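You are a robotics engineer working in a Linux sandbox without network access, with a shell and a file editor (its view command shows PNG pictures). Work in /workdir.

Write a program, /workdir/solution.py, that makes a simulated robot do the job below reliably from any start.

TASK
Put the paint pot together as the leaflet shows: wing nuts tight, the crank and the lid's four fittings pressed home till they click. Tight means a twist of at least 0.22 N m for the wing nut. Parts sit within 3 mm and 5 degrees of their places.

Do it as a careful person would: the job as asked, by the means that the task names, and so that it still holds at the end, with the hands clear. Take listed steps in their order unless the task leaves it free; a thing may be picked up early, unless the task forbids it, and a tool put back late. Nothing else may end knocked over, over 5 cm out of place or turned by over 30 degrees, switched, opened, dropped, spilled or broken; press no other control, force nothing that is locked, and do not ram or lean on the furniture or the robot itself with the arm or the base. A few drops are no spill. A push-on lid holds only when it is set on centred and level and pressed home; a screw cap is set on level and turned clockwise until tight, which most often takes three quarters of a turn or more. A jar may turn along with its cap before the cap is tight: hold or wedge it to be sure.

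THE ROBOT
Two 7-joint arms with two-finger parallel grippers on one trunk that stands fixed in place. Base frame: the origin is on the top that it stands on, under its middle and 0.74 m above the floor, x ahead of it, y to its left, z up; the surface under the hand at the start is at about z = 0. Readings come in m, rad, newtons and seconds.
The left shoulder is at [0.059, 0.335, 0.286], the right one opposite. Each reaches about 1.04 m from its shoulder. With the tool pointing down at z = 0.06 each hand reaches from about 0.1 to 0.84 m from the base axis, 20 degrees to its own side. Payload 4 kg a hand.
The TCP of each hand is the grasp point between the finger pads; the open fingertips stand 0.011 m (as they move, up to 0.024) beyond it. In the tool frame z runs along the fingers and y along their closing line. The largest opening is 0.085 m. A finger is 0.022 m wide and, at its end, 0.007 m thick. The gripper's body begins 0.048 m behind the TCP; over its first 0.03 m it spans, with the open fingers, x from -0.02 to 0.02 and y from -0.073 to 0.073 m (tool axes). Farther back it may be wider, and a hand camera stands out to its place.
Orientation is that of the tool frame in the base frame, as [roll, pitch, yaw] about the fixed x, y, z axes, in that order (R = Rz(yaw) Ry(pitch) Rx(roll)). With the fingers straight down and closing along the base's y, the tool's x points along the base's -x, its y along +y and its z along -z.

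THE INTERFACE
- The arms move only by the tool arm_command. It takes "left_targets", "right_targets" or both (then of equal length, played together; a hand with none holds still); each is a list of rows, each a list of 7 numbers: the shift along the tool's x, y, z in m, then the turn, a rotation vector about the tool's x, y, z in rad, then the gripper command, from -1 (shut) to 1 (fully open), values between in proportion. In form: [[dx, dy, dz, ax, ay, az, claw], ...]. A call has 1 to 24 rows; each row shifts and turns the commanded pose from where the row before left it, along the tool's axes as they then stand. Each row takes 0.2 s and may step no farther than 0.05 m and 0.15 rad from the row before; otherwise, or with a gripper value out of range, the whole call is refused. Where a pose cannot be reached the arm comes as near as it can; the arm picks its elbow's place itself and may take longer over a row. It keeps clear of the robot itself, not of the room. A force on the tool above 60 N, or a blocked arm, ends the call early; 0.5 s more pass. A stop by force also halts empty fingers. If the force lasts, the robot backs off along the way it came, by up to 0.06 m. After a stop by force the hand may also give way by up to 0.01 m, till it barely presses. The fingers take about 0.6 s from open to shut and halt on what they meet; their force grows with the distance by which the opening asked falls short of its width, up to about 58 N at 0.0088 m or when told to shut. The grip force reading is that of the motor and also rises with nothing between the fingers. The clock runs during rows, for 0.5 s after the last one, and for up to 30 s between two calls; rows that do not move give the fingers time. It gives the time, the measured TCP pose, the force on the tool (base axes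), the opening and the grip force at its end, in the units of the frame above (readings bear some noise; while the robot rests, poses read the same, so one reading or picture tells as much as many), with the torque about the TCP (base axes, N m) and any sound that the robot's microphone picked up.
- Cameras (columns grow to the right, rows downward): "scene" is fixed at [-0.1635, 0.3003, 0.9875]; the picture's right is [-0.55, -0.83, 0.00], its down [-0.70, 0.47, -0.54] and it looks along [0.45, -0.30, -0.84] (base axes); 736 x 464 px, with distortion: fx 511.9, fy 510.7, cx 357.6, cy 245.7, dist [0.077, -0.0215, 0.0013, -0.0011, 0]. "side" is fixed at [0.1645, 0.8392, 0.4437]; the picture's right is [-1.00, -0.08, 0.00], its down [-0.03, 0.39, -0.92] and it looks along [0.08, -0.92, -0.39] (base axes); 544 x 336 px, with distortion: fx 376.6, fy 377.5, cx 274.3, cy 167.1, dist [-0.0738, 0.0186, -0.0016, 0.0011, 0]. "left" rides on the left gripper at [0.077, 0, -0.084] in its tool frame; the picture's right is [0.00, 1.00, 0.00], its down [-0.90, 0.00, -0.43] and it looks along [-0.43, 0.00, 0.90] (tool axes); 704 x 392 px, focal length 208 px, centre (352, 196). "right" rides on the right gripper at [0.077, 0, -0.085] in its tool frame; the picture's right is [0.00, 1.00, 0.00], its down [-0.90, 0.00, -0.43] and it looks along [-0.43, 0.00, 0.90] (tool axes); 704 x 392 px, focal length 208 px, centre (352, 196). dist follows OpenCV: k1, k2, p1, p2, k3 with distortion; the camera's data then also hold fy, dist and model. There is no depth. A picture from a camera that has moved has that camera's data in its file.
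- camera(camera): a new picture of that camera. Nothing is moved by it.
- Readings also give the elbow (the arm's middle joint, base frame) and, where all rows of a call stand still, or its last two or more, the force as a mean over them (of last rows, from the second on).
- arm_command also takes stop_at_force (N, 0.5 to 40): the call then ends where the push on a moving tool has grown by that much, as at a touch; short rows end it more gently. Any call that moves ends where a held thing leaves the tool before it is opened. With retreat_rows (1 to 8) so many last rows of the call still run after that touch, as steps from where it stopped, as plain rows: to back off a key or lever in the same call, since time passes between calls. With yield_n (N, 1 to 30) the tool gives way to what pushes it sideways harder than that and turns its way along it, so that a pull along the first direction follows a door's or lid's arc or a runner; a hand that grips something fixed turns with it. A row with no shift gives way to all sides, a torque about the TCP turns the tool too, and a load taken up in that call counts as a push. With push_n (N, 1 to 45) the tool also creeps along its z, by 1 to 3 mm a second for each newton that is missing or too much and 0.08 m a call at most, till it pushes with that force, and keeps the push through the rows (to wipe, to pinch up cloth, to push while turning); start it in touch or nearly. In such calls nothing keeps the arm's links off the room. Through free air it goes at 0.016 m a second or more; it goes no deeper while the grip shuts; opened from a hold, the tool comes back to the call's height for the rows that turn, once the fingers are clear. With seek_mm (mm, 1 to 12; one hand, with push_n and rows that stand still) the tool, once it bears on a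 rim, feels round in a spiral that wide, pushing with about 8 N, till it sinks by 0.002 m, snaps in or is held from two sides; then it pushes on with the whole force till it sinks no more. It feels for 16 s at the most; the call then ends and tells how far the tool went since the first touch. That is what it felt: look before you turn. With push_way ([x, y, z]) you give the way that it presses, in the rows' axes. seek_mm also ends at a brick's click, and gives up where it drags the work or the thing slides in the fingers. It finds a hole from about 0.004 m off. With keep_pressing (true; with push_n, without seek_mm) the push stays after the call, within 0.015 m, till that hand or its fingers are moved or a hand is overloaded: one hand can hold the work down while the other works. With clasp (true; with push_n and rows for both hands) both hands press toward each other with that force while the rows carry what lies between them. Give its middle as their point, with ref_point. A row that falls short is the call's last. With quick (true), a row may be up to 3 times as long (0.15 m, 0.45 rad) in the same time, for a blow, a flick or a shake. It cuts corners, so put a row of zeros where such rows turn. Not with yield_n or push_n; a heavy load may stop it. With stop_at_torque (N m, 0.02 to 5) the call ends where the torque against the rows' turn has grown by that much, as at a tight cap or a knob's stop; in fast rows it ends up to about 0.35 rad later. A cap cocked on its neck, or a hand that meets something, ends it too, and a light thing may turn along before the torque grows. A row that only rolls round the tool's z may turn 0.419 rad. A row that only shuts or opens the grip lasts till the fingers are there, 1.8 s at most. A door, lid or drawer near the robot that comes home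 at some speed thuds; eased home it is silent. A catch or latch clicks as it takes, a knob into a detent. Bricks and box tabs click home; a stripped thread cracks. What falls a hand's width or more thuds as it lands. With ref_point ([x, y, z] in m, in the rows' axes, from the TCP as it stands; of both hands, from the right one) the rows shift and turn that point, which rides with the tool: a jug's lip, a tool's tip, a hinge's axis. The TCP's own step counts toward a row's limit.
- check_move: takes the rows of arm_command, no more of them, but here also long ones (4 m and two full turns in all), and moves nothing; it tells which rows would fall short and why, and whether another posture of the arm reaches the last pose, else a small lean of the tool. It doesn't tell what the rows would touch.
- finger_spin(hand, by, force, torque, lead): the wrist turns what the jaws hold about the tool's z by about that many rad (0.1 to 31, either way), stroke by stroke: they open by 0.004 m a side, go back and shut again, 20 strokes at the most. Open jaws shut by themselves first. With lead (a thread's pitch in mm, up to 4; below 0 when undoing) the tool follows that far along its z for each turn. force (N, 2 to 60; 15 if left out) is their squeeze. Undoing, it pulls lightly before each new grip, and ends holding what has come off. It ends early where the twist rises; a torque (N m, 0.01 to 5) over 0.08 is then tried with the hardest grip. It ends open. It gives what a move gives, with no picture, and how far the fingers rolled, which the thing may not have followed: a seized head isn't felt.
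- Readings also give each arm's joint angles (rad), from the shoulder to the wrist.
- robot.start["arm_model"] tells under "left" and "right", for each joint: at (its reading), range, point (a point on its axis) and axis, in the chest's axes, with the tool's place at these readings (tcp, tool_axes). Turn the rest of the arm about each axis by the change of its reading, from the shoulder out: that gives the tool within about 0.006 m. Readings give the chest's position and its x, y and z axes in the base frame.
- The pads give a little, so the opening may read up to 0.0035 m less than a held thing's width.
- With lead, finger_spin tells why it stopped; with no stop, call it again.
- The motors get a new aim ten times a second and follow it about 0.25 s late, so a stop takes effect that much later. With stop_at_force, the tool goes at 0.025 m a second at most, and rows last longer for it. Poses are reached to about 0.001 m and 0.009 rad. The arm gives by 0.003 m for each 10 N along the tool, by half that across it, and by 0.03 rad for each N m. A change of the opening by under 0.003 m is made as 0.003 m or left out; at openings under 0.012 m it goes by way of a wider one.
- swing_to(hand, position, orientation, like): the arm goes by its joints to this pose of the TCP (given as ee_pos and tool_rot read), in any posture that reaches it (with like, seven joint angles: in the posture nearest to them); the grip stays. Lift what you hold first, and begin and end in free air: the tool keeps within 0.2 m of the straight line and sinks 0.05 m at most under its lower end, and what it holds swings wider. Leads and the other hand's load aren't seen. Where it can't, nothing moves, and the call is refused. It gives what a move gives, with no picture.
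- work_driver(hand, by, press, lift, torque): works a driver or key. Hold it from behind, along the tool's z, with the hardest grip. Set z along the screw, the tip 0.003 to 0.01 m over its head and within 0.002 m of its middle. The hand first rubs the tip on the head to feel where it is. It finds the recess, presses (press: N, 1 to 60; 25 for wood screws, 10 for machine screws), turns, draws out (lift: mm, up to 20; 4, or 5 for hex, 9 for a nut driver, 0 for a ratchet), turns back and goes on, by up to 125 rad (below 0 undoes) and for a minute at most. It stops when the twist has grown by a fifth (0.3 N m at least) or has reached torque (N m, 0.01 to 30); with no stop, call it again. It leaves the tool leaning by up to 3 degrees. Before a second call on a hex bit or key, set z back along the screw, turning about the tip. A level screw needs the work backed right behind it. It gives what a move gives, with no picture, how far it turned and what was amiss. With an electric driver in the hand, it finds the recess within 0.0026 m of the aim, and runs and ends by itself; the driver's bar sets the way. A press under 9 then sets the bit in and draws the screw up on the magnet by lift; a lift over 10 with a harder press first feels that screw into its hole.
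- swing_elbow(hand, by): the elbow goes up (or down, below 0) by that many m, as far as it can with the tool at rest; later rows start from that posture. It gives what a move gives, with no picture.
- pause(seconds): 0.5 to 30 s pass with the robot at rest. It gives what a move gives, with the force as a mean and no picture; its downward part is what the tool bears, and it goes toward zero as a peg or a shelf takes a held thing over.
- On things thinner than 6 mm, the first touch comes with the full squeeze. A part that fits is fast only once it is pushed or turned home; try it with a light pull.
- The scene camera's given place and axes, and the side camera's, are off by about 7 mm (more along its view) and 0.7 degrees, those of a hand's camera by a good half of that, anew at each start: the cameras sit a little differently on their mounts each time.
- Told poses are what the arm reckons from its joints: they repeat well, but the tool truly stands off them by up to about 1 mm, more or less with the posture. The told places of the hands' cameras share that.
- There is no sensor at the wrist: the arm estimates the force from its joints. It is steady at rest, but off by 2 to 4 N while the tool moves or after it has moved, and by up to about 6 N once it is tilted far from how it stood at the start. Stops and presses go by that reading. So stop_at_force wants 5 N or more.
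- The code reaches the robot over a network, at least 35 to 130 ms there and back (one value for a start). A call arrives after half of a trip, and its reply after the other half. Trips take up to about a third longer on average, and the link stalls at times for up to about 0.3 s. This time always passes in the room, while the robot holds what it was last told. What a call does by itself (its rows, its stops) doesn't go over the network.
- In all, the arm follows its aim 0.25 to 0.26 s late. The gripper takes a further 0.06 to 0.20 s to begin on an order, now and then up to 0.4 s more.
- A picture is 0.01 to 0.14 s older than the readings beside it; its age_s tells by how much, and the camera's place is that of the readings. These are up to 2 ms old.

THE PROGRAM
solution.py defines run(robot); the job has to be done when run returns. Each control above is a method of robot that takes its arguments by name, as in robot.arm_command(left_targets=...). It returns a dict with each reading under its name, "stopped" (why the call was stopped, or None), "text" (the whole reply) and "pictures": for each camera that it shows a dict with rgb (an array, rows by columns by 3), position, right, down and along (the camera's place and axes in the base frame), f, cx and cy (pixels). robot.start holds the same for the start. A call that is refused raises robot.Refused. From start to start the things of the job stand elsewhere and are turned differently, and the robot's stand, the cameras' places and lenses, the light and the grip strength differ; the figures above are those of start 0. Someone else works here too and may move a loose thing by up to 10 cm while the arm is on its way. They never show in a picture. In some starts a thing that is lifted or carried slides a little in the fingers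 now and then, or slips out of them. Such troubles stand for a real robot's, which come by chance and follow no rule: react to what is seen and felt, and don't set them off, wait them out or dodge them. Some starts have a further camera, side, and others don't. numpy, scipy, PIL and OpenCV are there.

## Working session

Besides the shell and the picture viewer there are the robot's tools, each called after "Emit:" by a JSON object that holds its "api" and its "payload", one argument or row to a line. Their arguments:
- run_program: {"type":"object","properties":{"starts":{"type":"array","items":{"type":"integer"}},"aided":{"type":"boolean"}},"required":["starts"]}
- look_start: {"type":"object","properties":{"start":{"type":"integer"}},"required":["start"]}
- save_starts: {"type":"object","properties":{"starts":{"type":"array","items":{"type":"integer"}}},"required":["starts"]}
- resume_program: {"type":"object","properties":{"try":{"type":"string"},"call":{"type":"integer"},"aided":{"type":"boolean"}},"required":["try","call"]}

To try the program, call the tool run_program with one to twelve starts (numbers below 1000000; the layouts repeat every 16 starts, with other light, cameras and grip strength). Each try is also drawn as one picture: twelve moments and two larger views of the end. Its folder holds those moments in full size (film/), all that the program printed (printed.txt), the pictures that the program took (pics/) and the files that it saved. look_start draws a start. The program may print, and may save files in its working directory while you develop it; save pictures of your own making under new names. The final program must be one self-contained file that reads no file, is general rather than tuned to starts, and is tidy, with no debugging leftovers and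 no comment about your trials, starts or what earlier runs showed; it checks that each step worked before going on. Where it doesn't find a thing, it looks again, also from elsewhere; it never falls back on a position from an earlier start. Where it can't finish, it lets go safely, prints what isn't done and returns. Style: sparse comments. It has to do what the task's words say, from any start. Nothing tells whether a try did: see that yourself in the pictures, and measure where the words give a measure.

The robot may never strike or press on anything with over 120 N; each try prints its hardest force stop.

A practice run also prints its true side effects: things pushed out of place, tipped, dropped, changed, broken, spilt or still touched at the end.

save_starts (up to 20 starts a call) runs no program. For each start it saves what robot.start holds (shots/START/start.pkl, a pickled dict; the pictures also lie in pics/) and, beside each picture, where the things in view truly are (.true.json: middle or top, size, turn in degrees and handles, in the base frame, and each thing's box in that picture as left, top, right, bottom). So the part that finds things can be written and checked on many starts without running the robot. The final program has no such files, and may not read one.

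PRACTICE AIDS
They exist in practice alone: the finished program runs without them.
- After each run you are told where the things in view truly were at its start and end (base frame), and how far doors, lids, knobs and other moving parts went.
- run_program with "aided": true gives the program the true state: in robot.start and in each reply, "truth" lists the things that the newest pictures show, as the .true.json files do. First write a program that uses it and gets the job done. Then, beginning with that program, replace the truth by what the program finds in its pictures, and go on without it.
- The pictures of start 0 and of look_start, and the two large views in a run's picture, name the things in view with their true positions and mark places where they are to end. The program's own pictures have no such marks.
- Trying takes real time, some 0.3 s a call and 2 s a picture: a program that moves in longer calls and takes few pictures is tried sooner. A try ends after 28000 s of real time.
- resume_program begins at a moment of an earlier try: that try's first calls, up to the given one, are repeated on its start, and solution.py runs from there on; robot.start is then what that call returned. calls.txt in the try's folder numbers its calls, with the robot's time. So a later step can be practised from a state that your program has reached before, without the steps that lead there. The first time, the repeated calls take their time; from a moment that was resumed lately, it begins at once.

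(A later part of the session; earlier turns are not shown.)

```bash
cd /workdir && cat src/e_cell.py dbg.py
```

```text
# ---------------------------------------------------------------- looking about

SIGHT = LENS @ spin(Y, 15 * DEG)
SURVEY = [(0.36, 0.26), (0.2, 0.38), (0.2, 0.12), (0.36, -0.01), (0.2, -0.14), (0.38, -0.26), (0.2, -0.39), (0.38, -0.48)]
FLOORS = 0.0, BOARD_TOP


class Cell:
    """What is known of the workplace, and the means to learn more."""

    def __init__(self, robot):
        self.robot, self.state = robot, robot.start
        self.random = np.random.default_rng(0)
        self.parts, self.bench, self.stand = make_parts(), make_bench(), make_stand()
        self.unexplored = Body("unexplored", [box(None, (0, 900), (-900, 900), (0, 190))], np.eye(4))
        self.arms = [Arm(self, "left"), Arm(self, "right")]
        self.base, self.doubt, self.done = self.parts["pot"], False, 0

    def known(self, without=()):
        bodies = [self.stand, self.unexplored, self.bench, *self.parts.values()]
        return [body for body in bodies if body.pose is not None and body not in without]

    def loose(self):
        return [part for part in self.parts.values() if part.seat is None and part is not self.base]

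    def fix(self, part):
        """From now on the part counts as one with the pot."""
        part.seat = inv(self.base.pose) @ part.pose

    def follow_base(self):
        for part in self.parts.values():
            if part.seat is not None:
                part.pose = self.base.pose @ part.seat

    def rebase(self, base):
        members = [part for part in self.parts.values() if part not in self.loose() and part is not base]
        self.base, base.seat = base, None
        for part in members:
            self.fix(part)

    def viewpoint(self, arm, points, distance, seen, steepest, turning, avoid):
        """The posture from which an arm's camera best sees the points from a new side."""
        target = points.mean(0)
        slants, azimuths = np.array([(0, 0)] + list(product(np.arange(20, steepest + 1, 20) * DEG, circle(12)))).T
        eyes = shift(target) @ spin(Z, azimuths) @ spin(Y, slants) @ rise(distance) @ DOWN
        bodies = arm.obstacles()
        solid = [body for body in bodies[:-1] if distances([body], points, limit=0.01).max() > 0.001]
        covered = np.array([hidden(solid, eye, points) for eye in eyes[:, :3, 3]])
        if arm.other.load:
            covered |= [in_line_of_sight(*arm.other.spheres(), eye, points).any(1) for eye in eyes[:, :3, 3]]
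        costs = 5 * covered.mean(1) + 0.5 * np.abs(slants - (steepest - 40) * DEG * 2)
        for picture in seen:
            way = target - picture.pose[:3, 3]
            costs += 3 * np.maximum(1.1 - np.arccos(np.abs(eyes[:, :3, 2] @ way / norm(way)).clip(0, 1)), 0)
        tools = (eyes[:, None] @ spin(Z, circle(12)) @ inv(SIGHT)).reshape(-1, 4, 4)
        costs = np.repeat(costs, 12) + 2 * norm(tools[:, :3, 3] - arm.tool[:3, 3], axis=1)
        costs += 0.2 * self.random.random(len(costs))
        for picture in seen:
            costs += turning * np.maximum(tools[:, :3, 1] @ picture.pose[:3, 0], 0)
        free = hand_room(bodies + avoid, tools, arm.gap, 0.03) > 0.025
        return arm.posture(tools[free, None], costs[free], haste=0.6, avoid=avoid) if free.any() else None

    def glance(self, points, distance, seen=(), arms=None, steepest=40, turning=0.0, avoid=()):
        """Takes a picture of the points with a hand's camera."""
        views = []
        for farther in (0, 0.03, 0.07, 0.12, 0.2):
            if not views or views[0][0] > 4.5 + 12 * farther + turning:
                found = [self.viewpoint(arm, points, distance + farther, seen, steepest, turning, list(avoid))
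                         for arm in arms or self.arms]
                views = sorted(views + [(view.cost + 12 * farther, view) for view in found if view], key=lambda v: v[0])
        for _, view in views[:3]:
            try:
                view.arm.travel(view)
                view.arm.rest()
                log("glance", view.arm.name, "cost %.1f" % _, "dist %.2f" % norm((view.arm.tool @ LENS)[:3, 3] - points.mean(0)))  #DEBUG
                return view.arm.picture()
            except Setback as setback:
                print(setback)
        raise Setback("no view of the place")

    def look_at(self, centre, distance, spread=0.01, count=2):
        points = centre + spread * np.array([[0, 0, 0], [1, 0, 0], [-1, 0, 0], [0, 1, 0], [0, -1, 0]])
        pictures = []
        for _ in range(count):
            pictures.append(self.glance(points, distance, pictures))
        return pictures

    def survey(self, jitter=0.0):
        """Pictures of the whole top from above."""
        pictures = []
        for spot in SURVEY:
            arm = self.arms[spot[1] < 0]
            eye = shift(np.r_[spot, 0.33] + jitter * self.random.uniform(-1, 1, 3) * [1, 0.5, 0.3])
            yaws = np.array([0, 25, -25, 50, -50, 90, -90]) * DEG
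            tools = eye @ spin(Z, yaws - arm.side * np.pi / 2) @ DOWN @ inv(SIGHT)
            free = hand_room(arm.obstacles(), tools, arm.gap) > 0.02
            posture = arm.posture(tools[free, None], 2 * np.abs(yaws[free])) if free.any() else None
            try:
                if posture:
                    arm.travel(posture)
                    pictures.append(arm.picture())
            except Setback as setback:
                print(setback)
        if len(pictures) < 4:
            raise Setback("too little of the top was seen")
        return pictures

    def sort_out(self, parts, pictures, centre=None, reach=1.0):
        """Finds parts on the top, the large ones first, within reach of a centre."""
        corners = apply(self.bench.pose, np.array([[-0.4, -0.57, 0], [0.3, 0.575, 0]]))[:, :2]
        centre = corners.mean(0) if centre is None else centre[:2]
        low, high = np.clip([centre - reach, centre + reach], *corners)
        search = Search(pictures, low, np.maximum(high, low + 0.05), self.known(parts))
        for kinds in (["pot"], ["lid", "gasket"], ["liner"], ["washer"], SMALL_KINDS):
            group = [part for part in parts if part.kind in kinds]
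            parts = [part for part in parts if part not in group]
            identify(group, search, self.known(group + parts), FLOORS)
            search.leave_out([part for part in group if part.pose is not None])
            for part in group:  #DEBUG
                report(self, part, "sorted", part.pose is not None and part.option.match)  #DEBUG

    def explore(self):
        """Finds the board and the parts, and how the cameras sit on the hands."""
        bench, lid, pot = self.bench, self.parts["lid"], self.parts["pot"]
        pictures = self.survey()
        for jitter in (0.05, 0.08, 0):
            guesses = Search(pictures, (0.0, -0.66), (0.62, 0.5), [self.stand]).guesses(bench, 0, 0.0, [0.0])
            if guesses:
                bench.pose = guesses[0][1]
                fit({bench: slack(5, 0.5, 0.1, 1)}, pictures, [])
                for name, place in HOLDERS.items():
                    self.parts[name].pose = bench.pose @ shift(np.array(place) * MM)
                slacks = {bench: slack(5, 0.5, 0.1, 1), lid: slack(5, 1, 0.5, 3), pot: slack(5, 0.5, 0.1, 1)}
                fit(slacks, pictures, self.known([self.unexplored]), (8, 5, 3, 2, 1), mounts=True)
                bench.pose = levelled(bench.pose, 0.0)
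                log("bench", bench.pose[:3, 3], agreement(bench, pictures, [])[0])  #DEBUG
                if agreement(bench, pictures, [])[0] > 0.3:
                    break
            if not jitter:
                raise Setback("the board wasn't found")
            pictures = self.survey(jitter)
        self.unexplored.pose = None
        self.sort_out(list(self.parts.values()), pictures)
        for part in (pot, lid):
            if part.pose is None:
                self.locate(part)
        close = []
        for arm in self.arms[::-1]:
            seen = []
            for _ in range(4):
                seen.append(self.glance(lid.centre()[None], 0.21, seen, [arm], turning=4))
            close += seen
        pot.pose = self.by_studs(pot.pose, pictures + close)
        slacks = {lid: slack(5, 1, 0.5, 3), pot: slack(5, 1, 0.2, 2)}
        fit(slacks, close, self.known(), (8, 5, 3, 2, 1, 1), mounts=True)
        fit({bench: slack(5, 0.5, 0.1, 1)}, pictures, self.known())
        bench.pose = levelled(bench.pose, 0.0)
        for part in self.known([self.stand, bench, lid]):
            fit({part: slack(4, 2, 0.1 / part.reach)}, pictures, self.known())
        for part in self.known([self.stand, bench]):  #DEBUG
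            report(self, part, "explored", agreement(part, pictures, self.known())[0])  #DEBUG

    def by_studs(self, pose, pictures):
        """The pot's pose, turned so that its studs stand where they are seen."""
        pot = self.parts["pot"]
        return best_turn(Body("studs", pot.pieces[3:]), pose, circle(240), pictures, self.known([pot]))

    def confirm(self, part, pictures):
        """Sharpens a part's pose; tells whether every picture that shows it bears that out."""
        if part.pose is None:
            return False
        known = self.known()
        match = polish(part, pictures, known, self.random)
        if part.kind == "pot":
            part.pose = self.by_studs(part.pose, pictures)
        lay_down(part, pictures, known, FLOORS + (HOLDERS.get(part.name, (0, 0, 0))[2] * MM,))
        singles = [agreement(part, [picture], known) for picture in pictures]
        shown = [single for single, share in singles if share > 0.25]
        report(self, part, "confirm", match, np.round(singles, 2).tolist())  #DEBUG
        return match > PLAIN and len(shown) > 1 and min(shown) > 0.75 * PLAIN

    def recognise(self, part, pictures):
        """Finds a part in close pictures, where it was thought to be or near there."""
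        centre = part.centre()
        for other in self.loose():
            if other is not part and other.pose is not None and norm(other.centre() - centre) < 0.06 + other.reach:
                earlier = other.pose
                fit({other: slack(3, 2, 0.15 / other.reach)}, pictures, self.known(), (4, 2, 1))
                match, share = agreement(other, pictures, self.known())
                if match < 0.55 or share < 0.4:
                    other.pose = earlier
        earlier = part.pose
        self.sort_out([part], pictures, centre, 0.03 + part.reach)
        if part.pose is None:
            part.pose = earlier
        if self.confirm(part, pictures):
            return True
        part.pose = None
        self.sort_out([part], pictures, centre, 0.13 + part.reach)
        return self.confirm(part, pictures)

    def hunt(self, part, everywhere):
        """Looks for a part round where it was last, or over the whole top."""
        if everywhere or part.last is None:
            pictures = self.survey(0.05)
            return self.sort_out([part] if part is self.base else self.loose(), pictures)
        pictures = self.look_at(part.last * [1, 1, 0] + 0.03 * UP, 0.3, 0.09, 3)
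        self.sort_out([part], pictures, part.last, 0.3)
        if part.pose is None and part is not self.base:
            middle = self.base.centre()[:2]
            search = Search(pictures, middle - 0.12, middle + 0.12, [self.bench])
            tops = [0.1, 0.106, 0.012] if self.base.kind == "pot" else [0.006]
            identify([part], search, self.known(), self.base.pose[2, 3] + np.array(tops))

    def locate(self, part):
        """Measures where a part is, from close by."""
        for attempt in range(4):
            if part.pose is None:
                self.hunt(part, everywhere=attempt > 1)
            if part.pose is not None:
                part.last = part.centre()
                if self.recognise(part, self.look_at(part.last, 0.13 + 1.1 * part.reach, 0.5 * part.reach)):
                    return
                part.pose = None
        raise Lost(f"the {part.name} wasn't found")

    def measure_base(self, pictures):
        """Refits the pot, or its lid once that is on; tells whether the pictures bear it out."""
        base, earlier = self.base, self.base.pose
        base.pose = levelled(earlier, earlier[2, 3])
        fit({base: slack(2, 1, 0.4, 1)}, pictures, self.known(), (5, 3, 2, 1, 1))
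        match, share = agreement(base, pictures, self.known())
        report(self, base, "base", match, share)  #DEBUG
        if match < 0.42:
            base.pose = earlier
        self.follow_base()
        self.doubt = match < 0.42
        return not self.doubt

    def locate_base(self):
        """Measures the pot afresh from close by."""
        members = [part for part in self.parts.values() if part.seat is not None]
        pictures = self.look_at(self.base.centre(), 0.22, 0.05)
        if not self.measure_base(pictures):
            earlier = self.base.pose
            for part in members:
                part.pose = None
            try:
                floor = [earlier[2, 3]]
                identify([self.base], Search(pictures, earlier[:2, 3] - 0.2, earlier[:2, 3] + 0.2, [self.bench]), [], floor)
                if not self.confirm(self.base, pictures):
                    self.base.pose = earlier
                    raise Setback("the pot wasn't found")
            finally:
                self.follow_base()


# ---- development only
import sys, pickle, time, builtins, traceback, base64
np.set_printoptions(precision=4, suppress=True, linewidth=250)
TN={'pot liner':'liner','paint stirrer':'stirrer','lid gasket':'gasket','pot lid':'lid','paint pot':'pot','pickup tube':'tube','nylon washer':'washer','wing nut':'nut','pressure gauge':'gauge','relief valve':'valve','air coupler':'coupler','stirrer crank':'crank'}
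G=SimpleNamespace(n=0,t=0,truth={},out=None,record=True,stop=None,resume=None,nominal=None,limit=2700,moans=14)
def log(*a):
    if G.out is None: G.out=open('log.txt','a')
    builtins.print('%4d %5.0f %4.0f'%(G.n,G.t,time.process_time()),*[round(float(x),2) if isinstance(x,(float,np.floating)) else x for x in a],file=G.out,flush=True)
def print(*a):
    log('!!',*a); G.said=getattr(G,'said',0)+1
    if G.said<7: builtins.print(G.n,*[str(x)[:100] for x in a])
def report(cell,part,what,*a):
    T=G.truth.get(part.kind); e=''
    if T and part.pose is not None:
        t=min(T,key=lambda t:norm(part.centre()-t['centre'])); e='err %s tilt %.0f/%d'%(((part.centre()-t['centre'])*1000).round(1),np.degrees(lean(part.pose)),t['tilt'])
    if G.record and what in('held','confirm','sits','hover','wings','dial') and part.pose is not None:
        f=sys._getframe(1)
        while not({'pictures','picture'}&set(f.f_locals)): f=f.f_back
        P=f.f_locals.get('pictures') or [f.f_locals['picture']]
        with open('cases.pk','ab') as o: pickle.dump(dict(n=G.n,what=what,name=part.name,dump=dump(cell),state={k:v for k,v in cell.state.items() if k not in('pictures','truth','text')},pics=[(p.arm.name,p.n,p.spheres) for p in P],truth={k:G.truth.get(k) for k in(part.kind,'pot','lid')},nominal=G.nominal),o)
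    log(what,part.name,None if part.pose is None else part.centre().round(3),*a,e)
class Done(Exception): pass
def dump(cell):
    return dict(parts={n:(p.pose,p.seat,p.last) for n,p in cell.parts.items()},bench=cell.bench.pose,base=cell.base.name,
      cell={k:v for k,v in vars(cell).items() if k not in('robot','state','parts','bench','stand','unexplored','arms','base')},
      arms=[dict({k:v for k,v in vars(a).items() if k in('claw','grip','width','mount','troubles','origin','aim')},load=a.load and a.load.name) for a in cell.arms],n=G.n)
def restore(cell,d):
    for n,v in d['parts'].items(): cell.parts[n].pose,cell.parts[n].seat,cell.parts[n].last=v
    cell.bench.pose=d['bench']; cell.unexplored.pose=None; cell.base=cell.parts[d['base']]; vars(cell).update(d['cell']); G.n=d['n']
    for a,v in zip(cell.arms,d['arms']): vars(a).update(v); a.load=a.load and cell.parts[a.load]
def checkpoint(cell,tag):
    log('== CHECK',tag)
    if G.record:
        with open('checks.pk','ab') as f: pickle.dump((tag,dump(cell)),f)
    if G.stop and tag.startswith(G.stop): raise Done
def _picture(arm,old=Arm.picture):
    p=old(arm); p.n=G.n; return p
def close_on(arm,part,move,old=close_on):
    G.nominal=inv(move.grasp); return old(arm,part,move)
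Arm.picture=_picture
class Proxy:
    def __init__(s,r): s.r,s.Refused,s.start=r,r.Refused,r.start; s.keep('start',{},r.start)
    def keep(s,name,k,r):
        if isinstance(r,dict):
            G.t=r.get('t',G.t)
            for kind in {t['name'] for t in r.get('truth') or []}&set(TN): G.truth[TN[kind]]=[t for t in r['truth'] if t['name']==kind]
            x=[l for l in r.get('text','').split('\n') if l.startswith('heard')]
            if x or (r.get('stopped') and 'as was asked' not in r['stopped']): log('  >>',name,x,(r.get('stopped') or '')[:200])
            r=dict(r,pictures={c:{a:b for a,b in p.items() if a!='rgb'} for c,p in (r.get('pictures') or {}).items()})
        if G.record:
            with open('replies.pk','ab') as f: pickle.dump((G.n,name,k,r),f)
    def __getattr__(s,name):
        def call(**k):
            G.n+=1
            if G.t>G.limit or getattr(G,'said',0)>G.moans: log('LIMIT'); raise Done
            try: r=getattr(s.r,name)(**k)
            except s.Refused as e: s.keep(name,k,str(e)); raise
            s.keep(name,k,r); return r
        return call
def run(robot):
    cell=Cell(Proxy(robot))
    if G.resume: restore(cell,pickle.loads(base64.b64decode(G.resume)))
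    try: globals().get('experiment',work)(cell)
    except Done: pass
    except Exception: builtins.print(traceback.format_exc()[-300:]); log(traceback.format_exc())
    builtins.print('steps done',cell.done,'t',G.t,'cpu %.0f'%time.process_time())
```

```bash
cd /workdir && cat src/f_handle.py
```

```text
# ---------------------------------------------------------------- picking and placing

CLEAR_HEIGHT = 0.195


class Place:
    """Where a part belongs on the pot, or on the lid once that is on. Lengths in mm.

    Entry is the height over the seat at which it meets its guide; early, how far it may drop.
    """

    def __init__(self, name, point, entry, early=0, hover=None, turn=None):
        self.name, self.local = name, shift(np.array(point) * MM)
        self.entry, self.early, self.hover = entry * MM, early * MM, (hover or entry + 30) * MM
        self.turn = turn

    def target(self, cell):
        turns = np.zeros(1) if self.name == "lid" else circle(24)
        costs = 0.0 if self.turn is None else 0.4 * np.abs(wrap(turns - self.turn * DEG))
        return SimpleNamespace(seats=cell.base.pose @ self.local @ spin(Z, turns), costs=costs,
                               hover=self.hover, early=self.early)

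    def holds(self, cell):
        """Whether the part's pose as last measured is this place."""
        part = cell.parts[self.name]
        pose = inv(cell.base.pose @ self.local) @ part.pose
        aside, high = norm(apply(pose, part.middle[None] * UP)[0, :2]), pose[2, 3]
        log("holds", self.name, "aside %.1f high %.1f lean %.1f" % (aside / MM, high / MM, lean(pose) / DEG))  #DEBUG
        if part.kind == "nut":
            return aside < 0.003 and -0.009 < high < 0.004 and lean(pose) < 0.25
        if part.kind in SMALL_KINDS[1:]:
            return aside < 0.003 and abs(high) < 0.005 and lean(pose) < 0.2
        return (aside < 0.0028 and abs(high) < 0.0028 and lean(pose) * part.reach < 0.003
                and (part.round or abs(heading(pose)) < 0.05))


def close_on(arm, part, move):
    """Takes the open fingers from above a part to their place round it, and shuts them."""
    _, near, grasp = part.pose @ inv(move.planned_for) @ move.path
    arm.settle(near)
    short = between(grasp, near, 11)[1]
    for _ in range(2):
        if arm.line(short, stop_at_force=8) is None:
            break
    if norm(arm.tool[:3, 3] - short[:3, 3]) > 0.003:
        arm.line(near)
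        raise Setback(f"the fingers met something on their way to the {part.name}")
    if move.touch and arm.line(rise(-0.005) @ grasp, 0.002, stop_at_force=6):
        early = min(tip_room(arm.obstacles([part]), arm.tool, arm.gap, thickness) for thickness in (0, 0.0075))
        log("touch dz %.1f" % (early / MM))  #DEBUG
        grasp = rise(np.clip(early, -0.0015, 0.0015)) @ grasp
    arm.line(grasp, 0.005)
    arm.open_to(0)
    log("gripped", part.name, "gap %.1f of %.1f" % (arm.gap / MM, move.width / MM))  #DEBUG
    if not max(move.width - 0.006, 0.002) < arm.gap < move.width + 0.004:
        arm.open_to(move.opening)
        arm.line(near)
        raise Setback(f"the fingers missed the {part.name}")


def pick(cell, part, move):
    arm, move.planned_for = move.arm, part.pose
    log("pick", part.name, arm.name, "cost %.1f" % move.cost, "tilts", np.degrees([tilt(move.path[0]), tilt(move.place.path[0])]).round(), "open %.0f" % (move.opening / MM), "touch", move.touch)  #DEBUG
    arm.travel(move.pick)
    arm.open_to(move.opening)
    picture = arm.picture()
    fit({part: slack(1, 0.3, 0.3, 2)}, [picture], cell.known(), (3, 2, 1))
    match, share = agreement(part, [picture], cell.known())
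    report(cell, part, "hover", match, share)  #DEBUG
    if share > 0.3 and match < 0.45:
        raise Setback(f"the {part.name} isn't where it was")
    if share < 0.5:
        part.pose = move.planned_for
    close_on(arm, part, move)
    arm.load, arm.grip, arm.width = part, inv(move.grasp), arm.gap
    arm.origin, part.pose = part.pose, None
    arm.settle(shift(move.path[0, :3, 3] - move.path[2, :3, 3]) @ arm.tool)
    return arm


def lower(arm, pose, enough):
    """Lowers the held part till it bears; tells how far above the pose it stays."""
    goal = pose @ inv(arm.grip)
    for force in (7, 11):
        stopped = arm.line(rise(-0.003) @ goal, 0.005, stop_at_force=force)
        arm.check_load()
        above = arm.tool[2, 3] - goal[2, 3]
        log("lowered", arm.load.name, "above %.1f" % (above / MM), arm.reading("force"), bool(stopped))  #DEBUG
        if above < enough:
            break
    return above


def let_go(arm, height):
    part = arm.load
    arm.line(rise(0.001) @ arm.tool)
    part.pose = arm.tool @ arm.grip
    arm.load = None
    arm.open_to(arm.width + 0.007)
    if arm.line(rise(0.015) @ arm.tool, stop_at_force=10):
        arm.open_to(arm.width + 0.012)
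    arm.line(rise(height) @ arm.tool)


def resting_places(cell, part):
    """For each way that a part can lie, poses of it on a clear spot of the board."""
    grid = np.stack(np.meshgrid(np.arange(-0.08, 0.13, 0.02), np.arange(-0.3, 0.4, 0.02), 0.09), -1).reshape(-1, 3)
    spots = apply(cell.bench.pose, grid)
    room = np.minimum(distances(cell.known([part]), spots, limit=0.078),
                      2 * distances(cell.known([part, cell.stand]), spots - 0.045 * UP, limit=0.033) + 0.012)
    room -= 0.02 * norm(spots - [0.42, 0, 0], axis=1)
    first = spots[room.argmax()]
    second = spots[(room - (norm(spots - first, axis=1) < 0.25)).argmax()]
    for spot, rest in product((first, second), part.rests):
        footing = apply(rest, part.corners)
        if np.ptp(footing[footing[:, 2] < 0.002], axis=0).max() > 0.012:
            poses = shift([*spot[:2], BOARD_TOP]) @ spin(Z, circle(12)) @ rest
            poses = poses[distances(cell.known([part]), apply(rise(0.003) @ poses, part.skin)).min(1) > 0.002]
            if len(poses):
                yield SimpleNamespace(seats=poses, costs=0.0, hover=0.06, early=0.001)


def plan_detour(cell, part, target):
    """A move that lays the part down so that it can then be taken to the target."""
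    lying, best = part.pose, None
    for stop in resting_places(cell, part):
        if plan_move(cell, part, stop, np.inf) is None:
            continue
        onward = []
        for part.pose in stop.seats:
            onward.append(getattr(plan_move(cell, part, target, np.inf), "cost", 50.0))
        part.pose, stop.costs = lying, np.array(onward)
        log("detour", np.round(onward, 1))  #DEBUG
        move = plan_move(cell, part, stop, min(onward) + 3)
        if move and (best is None or move.cost < best.cost):
            best, best.onward = move, stop.costs[norm(stop.seats - move.place.seat, axis=(1, 2)).argmin()]
        if best and best.cost < 9:
            break
    return best


def set_down(arm, place):
    arm.travel(place)
    arm.line(rise(0.015) @ place.seat @ inv(arm.grip), stop_at_force=10)
    lower(arm, rise(-0.005) @ place.seat, 0.012)
    let_go(arm, 0.05)


def put_aside(cell, arm):
    """Lays the held part on a clear spot."""
    part = arm.load
    origin = SimpleNamespace(seats=arm.origin[None], costs=0.0, hover=0.08, early=0.003)
    for stop in [origin] * (part.reach > 0.055) + list(resting_places(cell, part)):
        place = release_at(part, inv(arm.grip), arm.width, stop, arm)
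        if place:
            return set_down(arm, place)
    held = arm.tool @ arm.grip
    for stop in resting_places(cell, part):
        level = shift(-part.centre(held) * [1, 1, 0]) @ held
        level = rise(-apply(level, part.corners)[:, 2].min()) @ level
        stop.seats, stop.early = shift([*part.centre(stop.seats[0])[:2], BOARD_TOP]) @ spin(Z, circle(12)) @ level, 0.012
        place = release_at(part, inv(arm.grip), arm.width, stop, arm)
        if place:
            return set_down(arm, place)
    raise Setback(f"no place to lay the {part.name} down")


def fetch(cell, part, place, may_relay):
    """Picks a located part up for its place, or, if no good grasp serves, lays it better and returns None."""
    move = plan_move(cell, part, place.target(cell), 2.5)
    if move is None or (may_relay and move.cost > 6):
        detour = plan_detour(cell, part, place.target(cell))
        if detour and (move is None or max(detour.onward, detour.cost - detour.onward) < move.cost - 1):
            set_down(pick(cell, part, detour), detour.place)
            return None
    if move is None:
        raise Setback(f"no grasp reaches the {part.name}")
    return pick(cell, part, move)


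def measure_load(cell, arm):
    """Finds from both hands' cameras how the part sits in the fingers, and where the pot is."""
    part, pictures = arm.load, [arm.other.picture(), arm.picture()]
    arm.check_load()
    part.pose, pads = arm.tool @ arm.grip, arm.tool @ rise(fingertip(arm.gap) - 0.006)
    try:
        known = cell.known()
        fit_between_pads(part, pads, pictures, known, cell.random)
        if not cell.measure_base(pictures):
            raise Setback("the pot isn't where it was")
        fit({part: hinged(part, pads, FIRM_GRIP), cell.base: slack(0.7, 0.5, 0.2, 0.3)}, pictures, known, (2, 1, 1))
        cell.follow_base()
        match = agreement(part, pictures, known)[0]
        report(cell, part, "held", match, [np.round(agreement(part, [p], known), 2).tolist() for p in pictures], "slid", (unscrew(inv(arm.tool @ arm.grip) @ part.pose) / np.repeat([MM, DEG], 3)).round(1))  #DEBUG
        if match < 0.42:
            raise Setback(f"the {part.name} isn't seen well in the fingers")
        arm.grip = inv(arm.tool) @ part.pose
    finally:
        part.pose = None


def stays_clear(arm, goal):
    """Whether a small move to the goal keeps the hand off everything."""
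    path = between(arm.tool, goal, 5)
    return (norm(unscrew(inv(path[0]) @ goal)[3:]) < 0.25
            and hand_room(arm.obstacles(now=True), path, arm.gap).min() > -0.002)


def approach(cell, arm, place):
    """Carries the held part over its place, with the other hand watching; returns its seat on the base."""
    part = arm.load
    for _ in range(3):
        release = release_at(part, inv(arm.grip), arm.width, place.target(cell), arm)
        if release is None:
            break
        arm.travel(release)
        seat = inv(cell.base.pose) @ release.seat
        sweep = [arm.as_body(arm.joints, arm.tool) for _ in range(2)]
        sweep[0].pose, sweep[1].pose = rise(-place.hover / 2), rise(-place.hover)
        points = np.vstack([cell.random.choice(part.skin[part.skin[:, 2] < 0.045], 12), np.outer([0, -0.005, -0.01] * 2, UP)])
        cell.glance(apply(arm.tool @ arm.grip, points), 0.16 + part.reach, [arm.picture()], [arm.other], 60, avoid=sweep)
        measure_load(cell, arm)
        path = rise([place.hover, place.entry, place.early]) @ cell.base.pose @ seat @ inv(arm.grip)
        if all(stays_clear(arm, goal) for goal in path):
            return seat
    put_aside(cell, arm)
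    raise Setback(f"the {part.name} sat badly in the fingers")


def aim(cell, arm, pose_on_base):
    """Brings the held part to a pose by sight."""
    for looks in range(4):
        goal = cell.base.pose @ pose_on_base @ inv(arm.grip)
        miss = unscrew(inv(arm.aim @ arm.grip) @ goal @ arm.grip)
        if not stays_clear(arm, goal):
            raise Setback(f"the {arm.load.name} has turned in the fingers")
        arm.settle(goal, stop_at_force=12)
        if looks == 3 or (looks and norm(miss[:2]) < 0.001 and norm(miss[3:5]) < 0.03):
            return
        measure_load(cell, arm)


def feel_in(arm):
    """Lets the held part feel for its hole."""
    way = (-arm.tool[2, :3]).tolist()
    arm.rows([np.zeros(6)] * 10, push_n=8, seek_mm=3, push_way=way)
    log("seek", arm.cell.state["text"].split("\n")[0][:200])  #DEBUG
    arm.check_load()


def deliver(cell, arm, place):
    """Sets the held part in its place."""
    part, seat = arm.load, approach(cell, arm, place)
    arm.settle(rise(place.hover) @ cell.base.pose @ seat @ inv(arm.grip), stop_at_force=12)
    enough = place.early + (0.0045 if part.kind in SMALL_KINDS[1:] else 0.003)
    for attempt in range(4):
        entry = seat
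        if part.kind == "lid":
            entry = shift(apply(cell.parts["stirrer"].seat, 0.154 * UP[None])[0] * [1, 1, 0]) @ seat
        aim(cell, arm, rise(place.entry + 0.005) @ entry)
        above = lower(arm, cell.base.pose @ rise(place.entry - 0.007) @ entry, 0.002) if entry is not seat else 0.0
        if above < 0.002:
            if entry is not seat:
                aim(cell, arm, rise(0.031) @ seat)
            above = lower(arm, cell.base.pose @ seat, enough)
        else:
            above += place.entry
        if above >= enough and attempt:
            feel_in(arm)
            held = arm.tool @ arm.grip
            above = lower(arm, rise((cell.base.pose @ seat)[2, 3] - held[2, 3]) @ held, enough)
        if above < enough:
            let_go(arm, max(0.04, place.entry if part.kind == "gasket" else 0))
            part.pose = cell.base.pose @ seat
            return
        arm.line(rise(place.entry + 0.005 - above) @ arm.tool, stop_at_force=15)
    put_aside(cell, arm)
    raise Setback(f"the {part.name} wouldn't go in")


def sits_well(cell, place):
    """Checks with both cameras, as they stand, that a part is in its place."""
    part, pictures = cell.parts[place.name], [arm.picture() for arm in cell.arms]
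    seat = inv(cell.base.pose) @ part.pose
    cell.measure_base(pictures)
    part.pose = cell.base.pose @ seat
    fit({part: slack(1.5, tip=0.04 / part.reach, turn=8)}, pictures, cell.known(), (4, 2, 1, 1))
    match = agreement(part, pictures, cell.known())[0]
    report(cell, part, "sits", match)  #DEBUG
    return match > PLAIN - 0.05 and place.holds(cell)


def install(cell, place):
    """Gets a part into its place, whatever goes wrong on the way."""
    part = cell.parts[place.name]
    searches = 0
    for attempt in range(10):
        checkpoint(cell, f"{place.name} {attempt}")  #DEBUG
        try:
            arm = next((arm for arm in cell.arms if arm.load), None)
            if arm is None:
                cell.locate(part)
                if place.holds(cell):
                    return
                arm = fetch(cell, part, place, may_relay=attempt % 3 != 1)
            if arm:
                deliver(cell, arm, place)
                if sits_well(cell, place):
                    return
        except Setback as setback:
            print(f"{place.name}: {setback}")
            searches += isinstance(setback, Lost)
            if searches > 1:
                raise
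            recover(cell)
    raise Setback(f"the {place.name} isn't in its place")


def recover(cell):
    """Takes stock after a setback."""
    for arm in cell.arms:
        try:
            if arm.load:
                arm.check_load()
                arm.line(rise(max(CLEAR_HEIGHT - (arm.tool @ arm.grip)[2, 3], 0)) @ arm.aim, stop_at_force=12)
            if arm.load and arm.troubles >= 2:
                put_aside(cell, arm)
        except Setback as setback:
            print(setback)
        arm.troubles = arm.troubles + 1 if arm.load else 0
    try:
        if not any(arm.load for arm in cell.arms) and cell.doubt:
            cell.locate_base()
            cell.doubt = False
    except Setback as setback:
        print(setback)
```

```bash
cd /workdir && cat src/g_job.py; cat rp.py; cat build.sh lg.sh calls.py
```

```text
# ---------------------------------------------------------------- the job

TIGHT = 0.33
PITCH = 1.25


def stand_over(cell, part, tools, gap):
    """Brings a hand to the start of the easiest of some tool paths, each of which begins above the part."""
    postures = []
    for arm in cell.arms:
        room = hand_room(arm.obstacles([part]), tools, gap, 0.01).min(1)
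        free = np.flatnonzero(room > 0.001)
        posture = arm.posture(tools[free], 60 * (0.01 - room[free]), haste=0.3) if len(free) else None
        postures += [posture] if posture else []
    if not postures:
        raise Setback(f"no hand reaches the {part.name}")
    posture = min(postures, key=lambda posture: posture.cost)
    posture.arm.travel(posture)
    posture.arm.open_to(gap)
    posture.arm.settle(posture.path[0])
    return posture


def take_wings(cell, nut):
    """Sets open fingers round a nut's wings, with room to turn half a turn clockwise."""
    grasp = rise(0.0115 + fingertip(0.037)) @ spin(Z, np.pi / 2) @ DOWN
    for _ in range(3):
        starts = nut.pose @ spin(Z, [0, np.pi]) @ grasp
        paths = np.array([[rise(0.05) @ start, *start @ spin(Z, np.linspace(0, np.pi + 0.3, 8))] for start in starts])
        posture = stand_over(cell, nut, paths, 0.047)
        arm, planned = posture.arm, nut.pose
        pictures = [arm.picture()]
        cell.measure_base(pictures)
        nut.pose = best_turn(nut, nut.pose, np.arange(-90, 90, 4) * DEG, pictures, cell.known())
        fit({nut: slack(0.3, 0.5, 0.1, 5)}, pictures, cell.known(), (2, 1, 1))
        match = agreement(nut, pictures, cell.known())[0]
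        report(cell, nut, "wings", match)  #DEBUG
        turn = heading(inv(planned) @ nut.pose)
        nut.seat = shift(nut.seat[:3, 3]) @ spin(Z, heading(inv(cell.base.pose) @ nut.pose))
        cell.follow_base()
        if match > 0.4 and abs(turn) < 0.3:
            goal = nut.pose @ inv(planned) @ posture.path[1]
            arm.settle(rise(0.015) @ goal)
            arm.line(goal, stop_at_force=8)
            if norm(arm.tool[:3, 3] - goal[:3, 3]) < 0.003:
                arm.settle(goal)
                return arm
            arm.line(rise(0.05) @ goal)
    raise Setback(f"the fingers didn't get round {nut.name}")


def leave_nut(cell, arm, nut, sunk):
    turn = heading(inv(cell.base.pose) @ arm.tool) + np.pi / 2
    nut.seat = shift(nut.seat[:3, 3] - sunk * UP) @ spin(Z, turn)
    cell.follow_base()
    arm.open_to(0.047)
    arm.line(rise(0.05) @ arm.tool)


def run_down(cell, nut, strokes):
    """Turns a nut down its stud by half turns."""
    arm = take_wings(cell, nut)
    home, still, roll = arm.tool, np.zeros((1, 6)), np.tile([0, 0, 0, 0, 0, np.pi / 8], (8, 1))
    for stroke in range(1, strokes + 1):
        arm.open_to(0.032)
        if arm.gap < 0.034:
            leave_nut(cell, arm, nut, (stroke - 1) * PITCH / 2 * MM)
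            raise Setback(f"the fingers missed the wings of {nut.name}")
        stopped = arm.rows(np.vstack([roll, still]))
        log("stroke", stroke, "gap", arm.gap, arm.reading("torque"), arm.reading("force"), stopped and stopped[:60])  #DEBUG
        if stopped or stroke == strokes:
            return leave_nut(cell, arm, nut, stroke * PITCH / 2 * MM)
        arm.open_to(0.045)
        arm.rows(-roll)
        arm.settle(rise(-stroke * PITCH / 2 * MM) @ home)


def tighten(cell, nut):
    """Turns a nut till it is tight; tells how far it still went."""
    arm, rolled = take_wings(cell, nut), 0.0
    for _ in range(1):
        height = arm.tool[2, 3]
        arm.order("finger_spin", hand=arm.name, by=2 * np.pi, force=20, torque=TIGHT, lead=PITCH)
        log("spin", nut.name, cell.state["stopped"], [l for l in cell.state["text"].split("\n") if not l.startswith(("left_", "right_", "chest"))])  #DEBUG
    leave_nut(cell, arm, nut, height - arm.tool[2, 3])
    return rolled


def press_home(cell, part):
    """Presses a fitting down with the shut fingertips till it clicks."""
    top = {"crank": 0.019}.get(part.kind, 2 * part.middle[2])
    for attempt in range(3):
        tips = shift(apply(part.pose, top * UP[None])[0] + fingertip(0) * UP) @ spin(Z, circle(12)) @ DOWN
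        paths = rise([0.045, 0.02, -0.002]) @ tips[:, None]
        paths = paths[hand_room([part], paths[:, 1], 0) > 0.004]
        posture = stand_over(cell, part, paths, 0)
        arm, goal = posture.arm, posture.path[2]
        arm.settle(rise(0.008) @ goal)
        arm.line(rise(-0.004) @ goal, 0.003, stop_at_force=7)
        clicked, depth, rest = "snap" in cell.state["text"], 0.0, None
        log("press touch", part.name, "above %.1f" % ((arm.tool[2, 3] - goal[2, 3] - 0.002) / MM), arm.reading("force"))  #DEBUG
        while not clicked and depth < 0.022 and arm.reading("force")[2] < 47:
            stopped = arm.rows([[0, 0, 0.002, 0, 0, 0]])
            clicked, depth = "snap" in cell.state["text"], depth + 0.002
            if stopped:
                break
        log("pressed", part.name, clicked, depth, "above %.1f" % ((arm.tool[2, 3] - goal[2, 3] - 0.002) / MM), arm.reading("force"))  #DEBUG
        arm.rows([[0, 0, -depth / 2 - 0.01, 0, 0, 0]] * 2)
        arm.line(posture.path[0])
        if clicked:
            return
    raise Setback(f"the {part.name} didn't click")


def persist(cell, action, *arguments):
    for attempt in range(3):
        checkpoint(cell, f"{action.__name__} {arguments[0].name} {attempt}")  #DEBUG
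        try:
            return action(cell, *arguments)
        except Setback as setback:
            print(setback)
            recover(cell)
            if attempt == 2:
                raise


def put_in(cell, place):
    part = cell.parts[place.name]
    install(cell, place)
    cell.fix(part)
    if part.kind == "lid":
        cell.rebase(part)
    elif part.kind in ("washer", *SMALL_KINDS[1:]):
        height = np.clip(part.seat[2, 3] - place.local[2, 3], -0.002, 0.002)
        part.seat = rise(height) @ place.local @ spin(Z, heading(part.seat))
        cell.follow_base()
    return part


def assemble(cell):
    """The steps of the leaflet, each as what it is and how it is done."""
    def nut(place):
        persist(cell, run_down, put_in(cell, place), 10)

    def nuts():
        for _ in range(2):
            for number in (1, 2, 3):
                persist(cell, tighten, cell.parts[f"nut {number}"])

    def fitting(place):
        persist(cell, press_home, put_in(cell, place))

    def plain(place):
        put_in(cell, place)

    steps = [(plain, Place("liner", (0, 0, 8), 92, early=6)), (plain, Place("stirrer", (0, 0, 12), 93)),
             (plain, Place("gasket", (0, 0, 100), 10, early=6, hover=90)), (plain, Place("lid", (0, 0, 106), 60))]
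    steps += [(plain, Place(f"washer {k + 1}", (*stud, 6), 20, early=3)) for k, stud in enumerate(STUDS)]
    steps += [(nut, Place(f"nut {k + 1}", (*stud, 17), 9)) for k, stud in enumerate(STUDS)]
    steps += [(lambda place: nuts(), SimpleNamespace(name="tightening the wing nuts"))]
    steps += [(fitting, Place("tube", (*PORTS["white"], -74), 90))]
    steps += [(fitting, Place(name, (*PORTS[port], 4), 12))
              for name, port in (("coupler", "blue"), ("valve", "red"), ("gauge", "black"))]
    return steps + [(fitting, Place("crank", (0, 0, 47.5), 12.5, turn=-90))]


def work(cell):
    steps = assemble(cell)
    try:
        if cell.bench.pose is None:
            for arm in cell.arms:
                arm.open_to(0.085)
            cell.explore()
        while cell.done < len(steps):
            action, place = steps[cell.done]
            action(place)
            cell.done += 1
    except Setback as setback:
        print(f"Gave up: {setback}. Not done: {', '.join(place.name for _, place in steps[cell.done:])}.")
    checkpoint(cell, "end")  #DEBUG
    for arm in cell.arms * 2:
        try:
            if arm.load:
                put_aside(cell, arm)
            arm.park()
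        except Setback as setback:
            print(setback)


def run(robot):
    work(Cell(robot))
"""offline helpers: S=load(); cell=at(S,run,tag) gives a cell whose robot replays the recorded replies"""
import pickle,glob,types,sys,base64,os,numpy as np,cv2
def load(*extra):
    src=''.join(open(f).read() for f in sorted(glob.glob('/workdir/src/[a-g]_*.py'))+['/workdir/dbg.py',*extra])
    open('/workdir/tmp/sol_off.py','w').write(src)
    S=types.ModuleType('S'); exec(compile(src,'/workdir/tmp/sol_off.py','exec'),S.__dict__); S.G.record=False; S.G.out=sys.stdout
    S.print=lambda *a:S.log('!!',*a)
    return S
def full(run):
    return run if os.path.isdir(run) else sorted(glob.glob('/workdir/runs/'+run))[-1]
def stream(path):
    out=[]
    with open(path,'rb') as f:
        while True:
            try: out.append(pickle.load(f))
            except EOFError: return out
def replies(run): return stream(full(run)+'/replies.pk')
def checks(run): return stream(full(run)+'/checks.pk')
import functools
@functools.lru_cache(None)
def files(run):
    F=sorted(glob.glob(full(run)+'/pics/*.png'),key=lambda f:int(os.path.basename(f).split('_')[0]))
    N=[n for n,name,k,r in replies(run) if name=='camera']
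    return dict(zip(N,F[len(F)-len(N):]))
def rgb(run,n): return cv2.imread(files(run)[n])[...,::-1].copy()
class End(BaseException): pass
class Replay:
    class Refused(Exception): pass
    def __init__(s,run,n,loose=False):
        s.run,s.R=run,replies(run); s.first=s.R[1][0]-1
        s.R[0]=(s.first,)+s.R[0][1:]
        s.i=n-s.first; s.start=[r for _,name,_,r in s.R[:s.i+1] if isinstance(r,dict) and 'left_ee_pos' in r][-1]
    def __getattr__(s,name):
        def call(**k):
            s.i+=1
            if s.i>=len(s.R): raise End('end of record')
            n,nm,kk,r=s.R[s.i]
            if nm!=name or set(k)!=set(kk): raise End('diverged at %d: %s %s vs recorded %s %s'%(n,name,list(k),nm,list(kk)))
            if isinstance(r,str): raise s.Refused(r)
            if name=='camera': r=dict(r,pictures={c:dict(p,rgb=rgb(s.run,n)) for c,p in r['pictures'].items()})
            return r
        return call
def at(S,run,tag=None,k=0):
    d=[d for t,d in checks(run) if t.startswith(tag)][k] if tag else None
    S.G.n=0
    cell=S.Cell(S.Proxy(Replay(run,d['n'] if d else 0)))
    if d: S.restore(cell,d)
    return cell
def resume(run,tag,stop=None,k=0):
    d=[d for t,d in checks(run) if t.startswith(tag)][k]
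    open('/workdir/tmp/opt.py','w').write('G.stop=%r\nG.resume=%r\n'%(stop,base64.b64encode(pickle.dumps(d)).decode()))
    print('resume',os.path.basename(full(run)),'call',d['n'])
if __name__=='__main__':
    if sys.argv[1]=='resume': resume(*sys.argv[2:]); os.system('./build.sh dbg.py tmp/opt.py')
    else:
        S=load(); cell=at(S,*sys.argv[1:3])
        try: S.work(cell)
        except End as e: print(e)
#!/bin/bash
# build.sh [extra.py] : dev build (with debug lines); build.sh final : tidy build
cd /workdir
if [ "$1" = final ]; then cat src/[a-g]_*.py | grep -v '#DEBUG' > solution.py
else cat src/[a-g]_*.py "$@" > solution.py; fi
python3 -m py_compile solution.py && wc -l solution.py
#!/bin/bash
# lg.sh RUN FROM TO [width]: log lines between two call numbers, without routine ones
awk -v a=$2 -v b=$3 '$1+0>=a && $1+0<=b' runs/$1/log.txt | grep -v -E "${SKIP:- base | glance | sorted |explored}" | sed -E 's/ +/ /g; s/; the commanded pose is now the measured one//; s/np.float64//g' | cut -c1-${4:-170}
"""calls.py RUN FROM TO [kind]: the calls with readings"""
import sys; from rp import *
np.set_printoptions(precision=4,suppress=True,linewidth=200)
run,a,b=sys.argv[1],int(sys.argv[2]),int(sys.argv[3])
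for n,name,k,r in replies(run):
    if a<=n<=b and isinstance(r,dict):
        if name=='camera':
            if len(sys.argv)>4: print(n,'camera',[(np.array(t['centre']),t['tilt']) for t in r['truth'] if sys.argv[4] in t['name']])
            continue
        h=k.get('hand') or ('left' if 'left_targets' in k else 'right')
        rows=np.array(k.get(h+'_targets',[[0]*7]))
        print(n,name[:5],h[0],len(rows),(rows[:,:3].sum(0)*1000).round(1),{x:y for x,y in k.items() if x not in(h+'_targets','hand','position','orientation','like')},'t %.1f'%r['t'],np.array(r[h+'_ee_pos']),'F',np.array(r[h+'_force']),'gap',r[h+'_finger_gap'],(r['stopped'] or '')[:30])
```

View /workdir/start0/pics/000_scene.png

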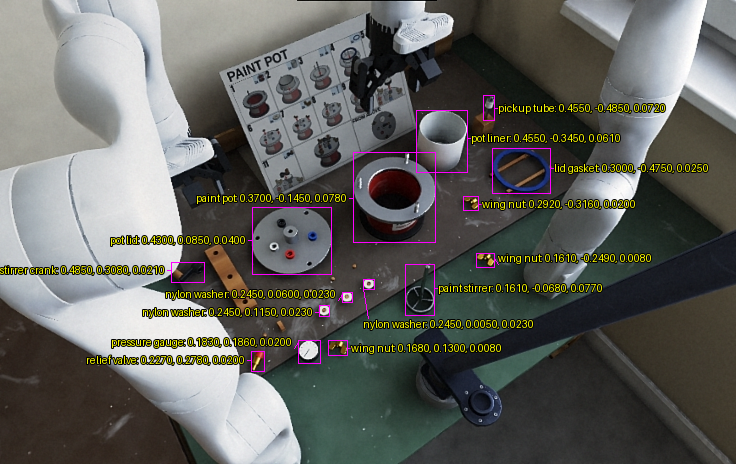

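```bash
cd /workdir && ls runs | tail -20; ls tmp | head -80; cat tmp/held.py; cat harvest.py
```

```text
022_start16
022_start17
022_start18
022_start19
022_start21
022_start23
022_start25
022_start26
022_start27
022_start28
022_start30
022_start31
023_start0
023_start1
023_start2
024_start0
025_start0
025_start1
025_start2
025_start3
a.png
b.png
cam0.pkl
dry.py
e1.py
e2.py
exp_base.py
held.py
m.png
m0.png
m1.png
m2.png
m3.png
mounts.pkl
o1
o2
off.py
opt.py
q.py
sh.py
sol_off.py
sv16.pkl
sv17.pkl
sv18.pkl
sv19.pkl
sv21.pkl
sv23.pkl
sv25.pkl
sv26.pkl
sv27.pkl
sv28.pkl
sv31.pkl
t.py
t2.py
t3.py
v.png
v.py
v2.py
import sys; sys.path.insert(0,'/workdir')
from harvest import *
import time
S=load(); S.log=lambda *a:0
for c,cell,part,P in cases(S,sys.argv[1],lambda c:c['what'] in sys.argv[2] and any(k in c['name'] for k in sys.argv[3].split(','))):
    old=error(S,c,part); t0=time.process_time()
    if c['what']=='held':
        arm=P[1].arm; pads=arm.tool@S.rise(S.fingertip(arm.gap)-0.006); part.pose=arm.tool@c['nominal']; nom=error(S,c,part)
        S.fit_between_pads(part,pads,P,cell.known(),cell.random); m=S.agreement(part,P,cell.known())[0]
    else:
        nom=old*0; cell.confirm(part,P);  m=S.agreement(part,P,cell.known())[0]
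    print(c['run'][-7:],c['n'],c['name'],'old',old.round(1),'nom',nom.round(1),'new',error(S,c,part).round(1),'%.2f %.1fs'%(m,time.process_time()-t0))
"""harvest.py RUN...: replays runs with their own program and saves vision cases (RUN/cases.pk); cases(S,glob) loads them"""
import sys,inspect,io; sys.path.insert(0,'/workdir')
from rp import *
def harvest(run):
    S=types.ModuleType('S'); exec(compile(open(full(run)+'/solution.py').read(),'old','exec'),S.__dict__); S.G.record=False; S.print=lambda *a:0
    S.G.out=io.StringIO(); S.G.stop=None; out=[]; nominal={}; seen=set()
    op=S.Arm.picture
    def picture(arm):
        p=op(arm); p.n=S.G.n; return p
    S.Arm.picture=picture
    oc=S.close_on
    def close_on(arm,part,move): nominal[part.name]=S.inv(move.grasp); return oc(arm,part,move)
    S.close_on=close_on
    def rep(cell,part,w,*a):
        if w not in('held','confirm','sits','hover','wings') or part.pose is None: return
        f=inspect.currentframe().f_back
        while not({'pictures','picture'}&set(f.f_locals)): f=f.f_back
        L=f.f_locals; P=L.get('pictures') or [L['picture']]
        out.append(dict(run=full(run),n=S.G.n,what=w,name=part.name,dump=pickle.loads(pickle.dumps(S.dump(cell))),state={k:v for k,v in cell.state.items() if k not in('pictures','truth')},
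            pics=[(p.arm.name,p.n,p.spheres) for p in P],truth=S.G.truth.copy(),nominal=nominal.get(part.name)))
    S.report=rep
    cell=S.Cell(S.Proxy(Replay(run,0 if not S.G.resume else replies(run)[1][0]-1)))
    if S.G.resume: S.restore(cell,pickle.loads(base64.b64decode(S.G.resume)))
    try: S.work(cell)
    except End as e: print(run,e)
    except Exception as e: print(run,repr(e))
    pickle.dump(out,open(full(run)+'/cases.pk','wb')); print(run,len(out))
def cases(S,pattern,keep=lambda c:True):
    for f in sorted(glob.glob('/workdir/runs/%s/cases.pk'%pattern)):
        R=None
        L=stream(f)
        for c in L[0] if isinstance(L[0],list) else L:
            c['run']=os.path.dirname(f)
            if not keep(c): continue
            R=R or {n:r for n,nm,_,r in replies(c['run']) if nm=='camera'}
            cell=S.Cell(types.SimpleNamespace(start=c['state'])); S.restore(cell,c['dump']); S.G.truth=c['truth']; S.G.n=c['n']
            P=[]
            for h,n,sp in c['pics']:
                p=S.Picture(cell.arms[h=='right'],dict(R[n]['pictures'][h],rgb=rgb(c['run'],n)),sp); p.spheres=sp; P.append(p)
            yield c,cell,cell.parts[c['name']],P
def error(S,c,part):
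    T=c['truth'].get(part.kind); t=min(T,key=lambda t:np.linalg.norm(part.centre()-t['centre']))
    return np.r_[(part.centre()-t['centre'])*1000,np.degrees(S.lean(part.pose))-t['tilt']]
if __name__=='__main__':
    for r in sys.argv[1:]: harvest(r)
```

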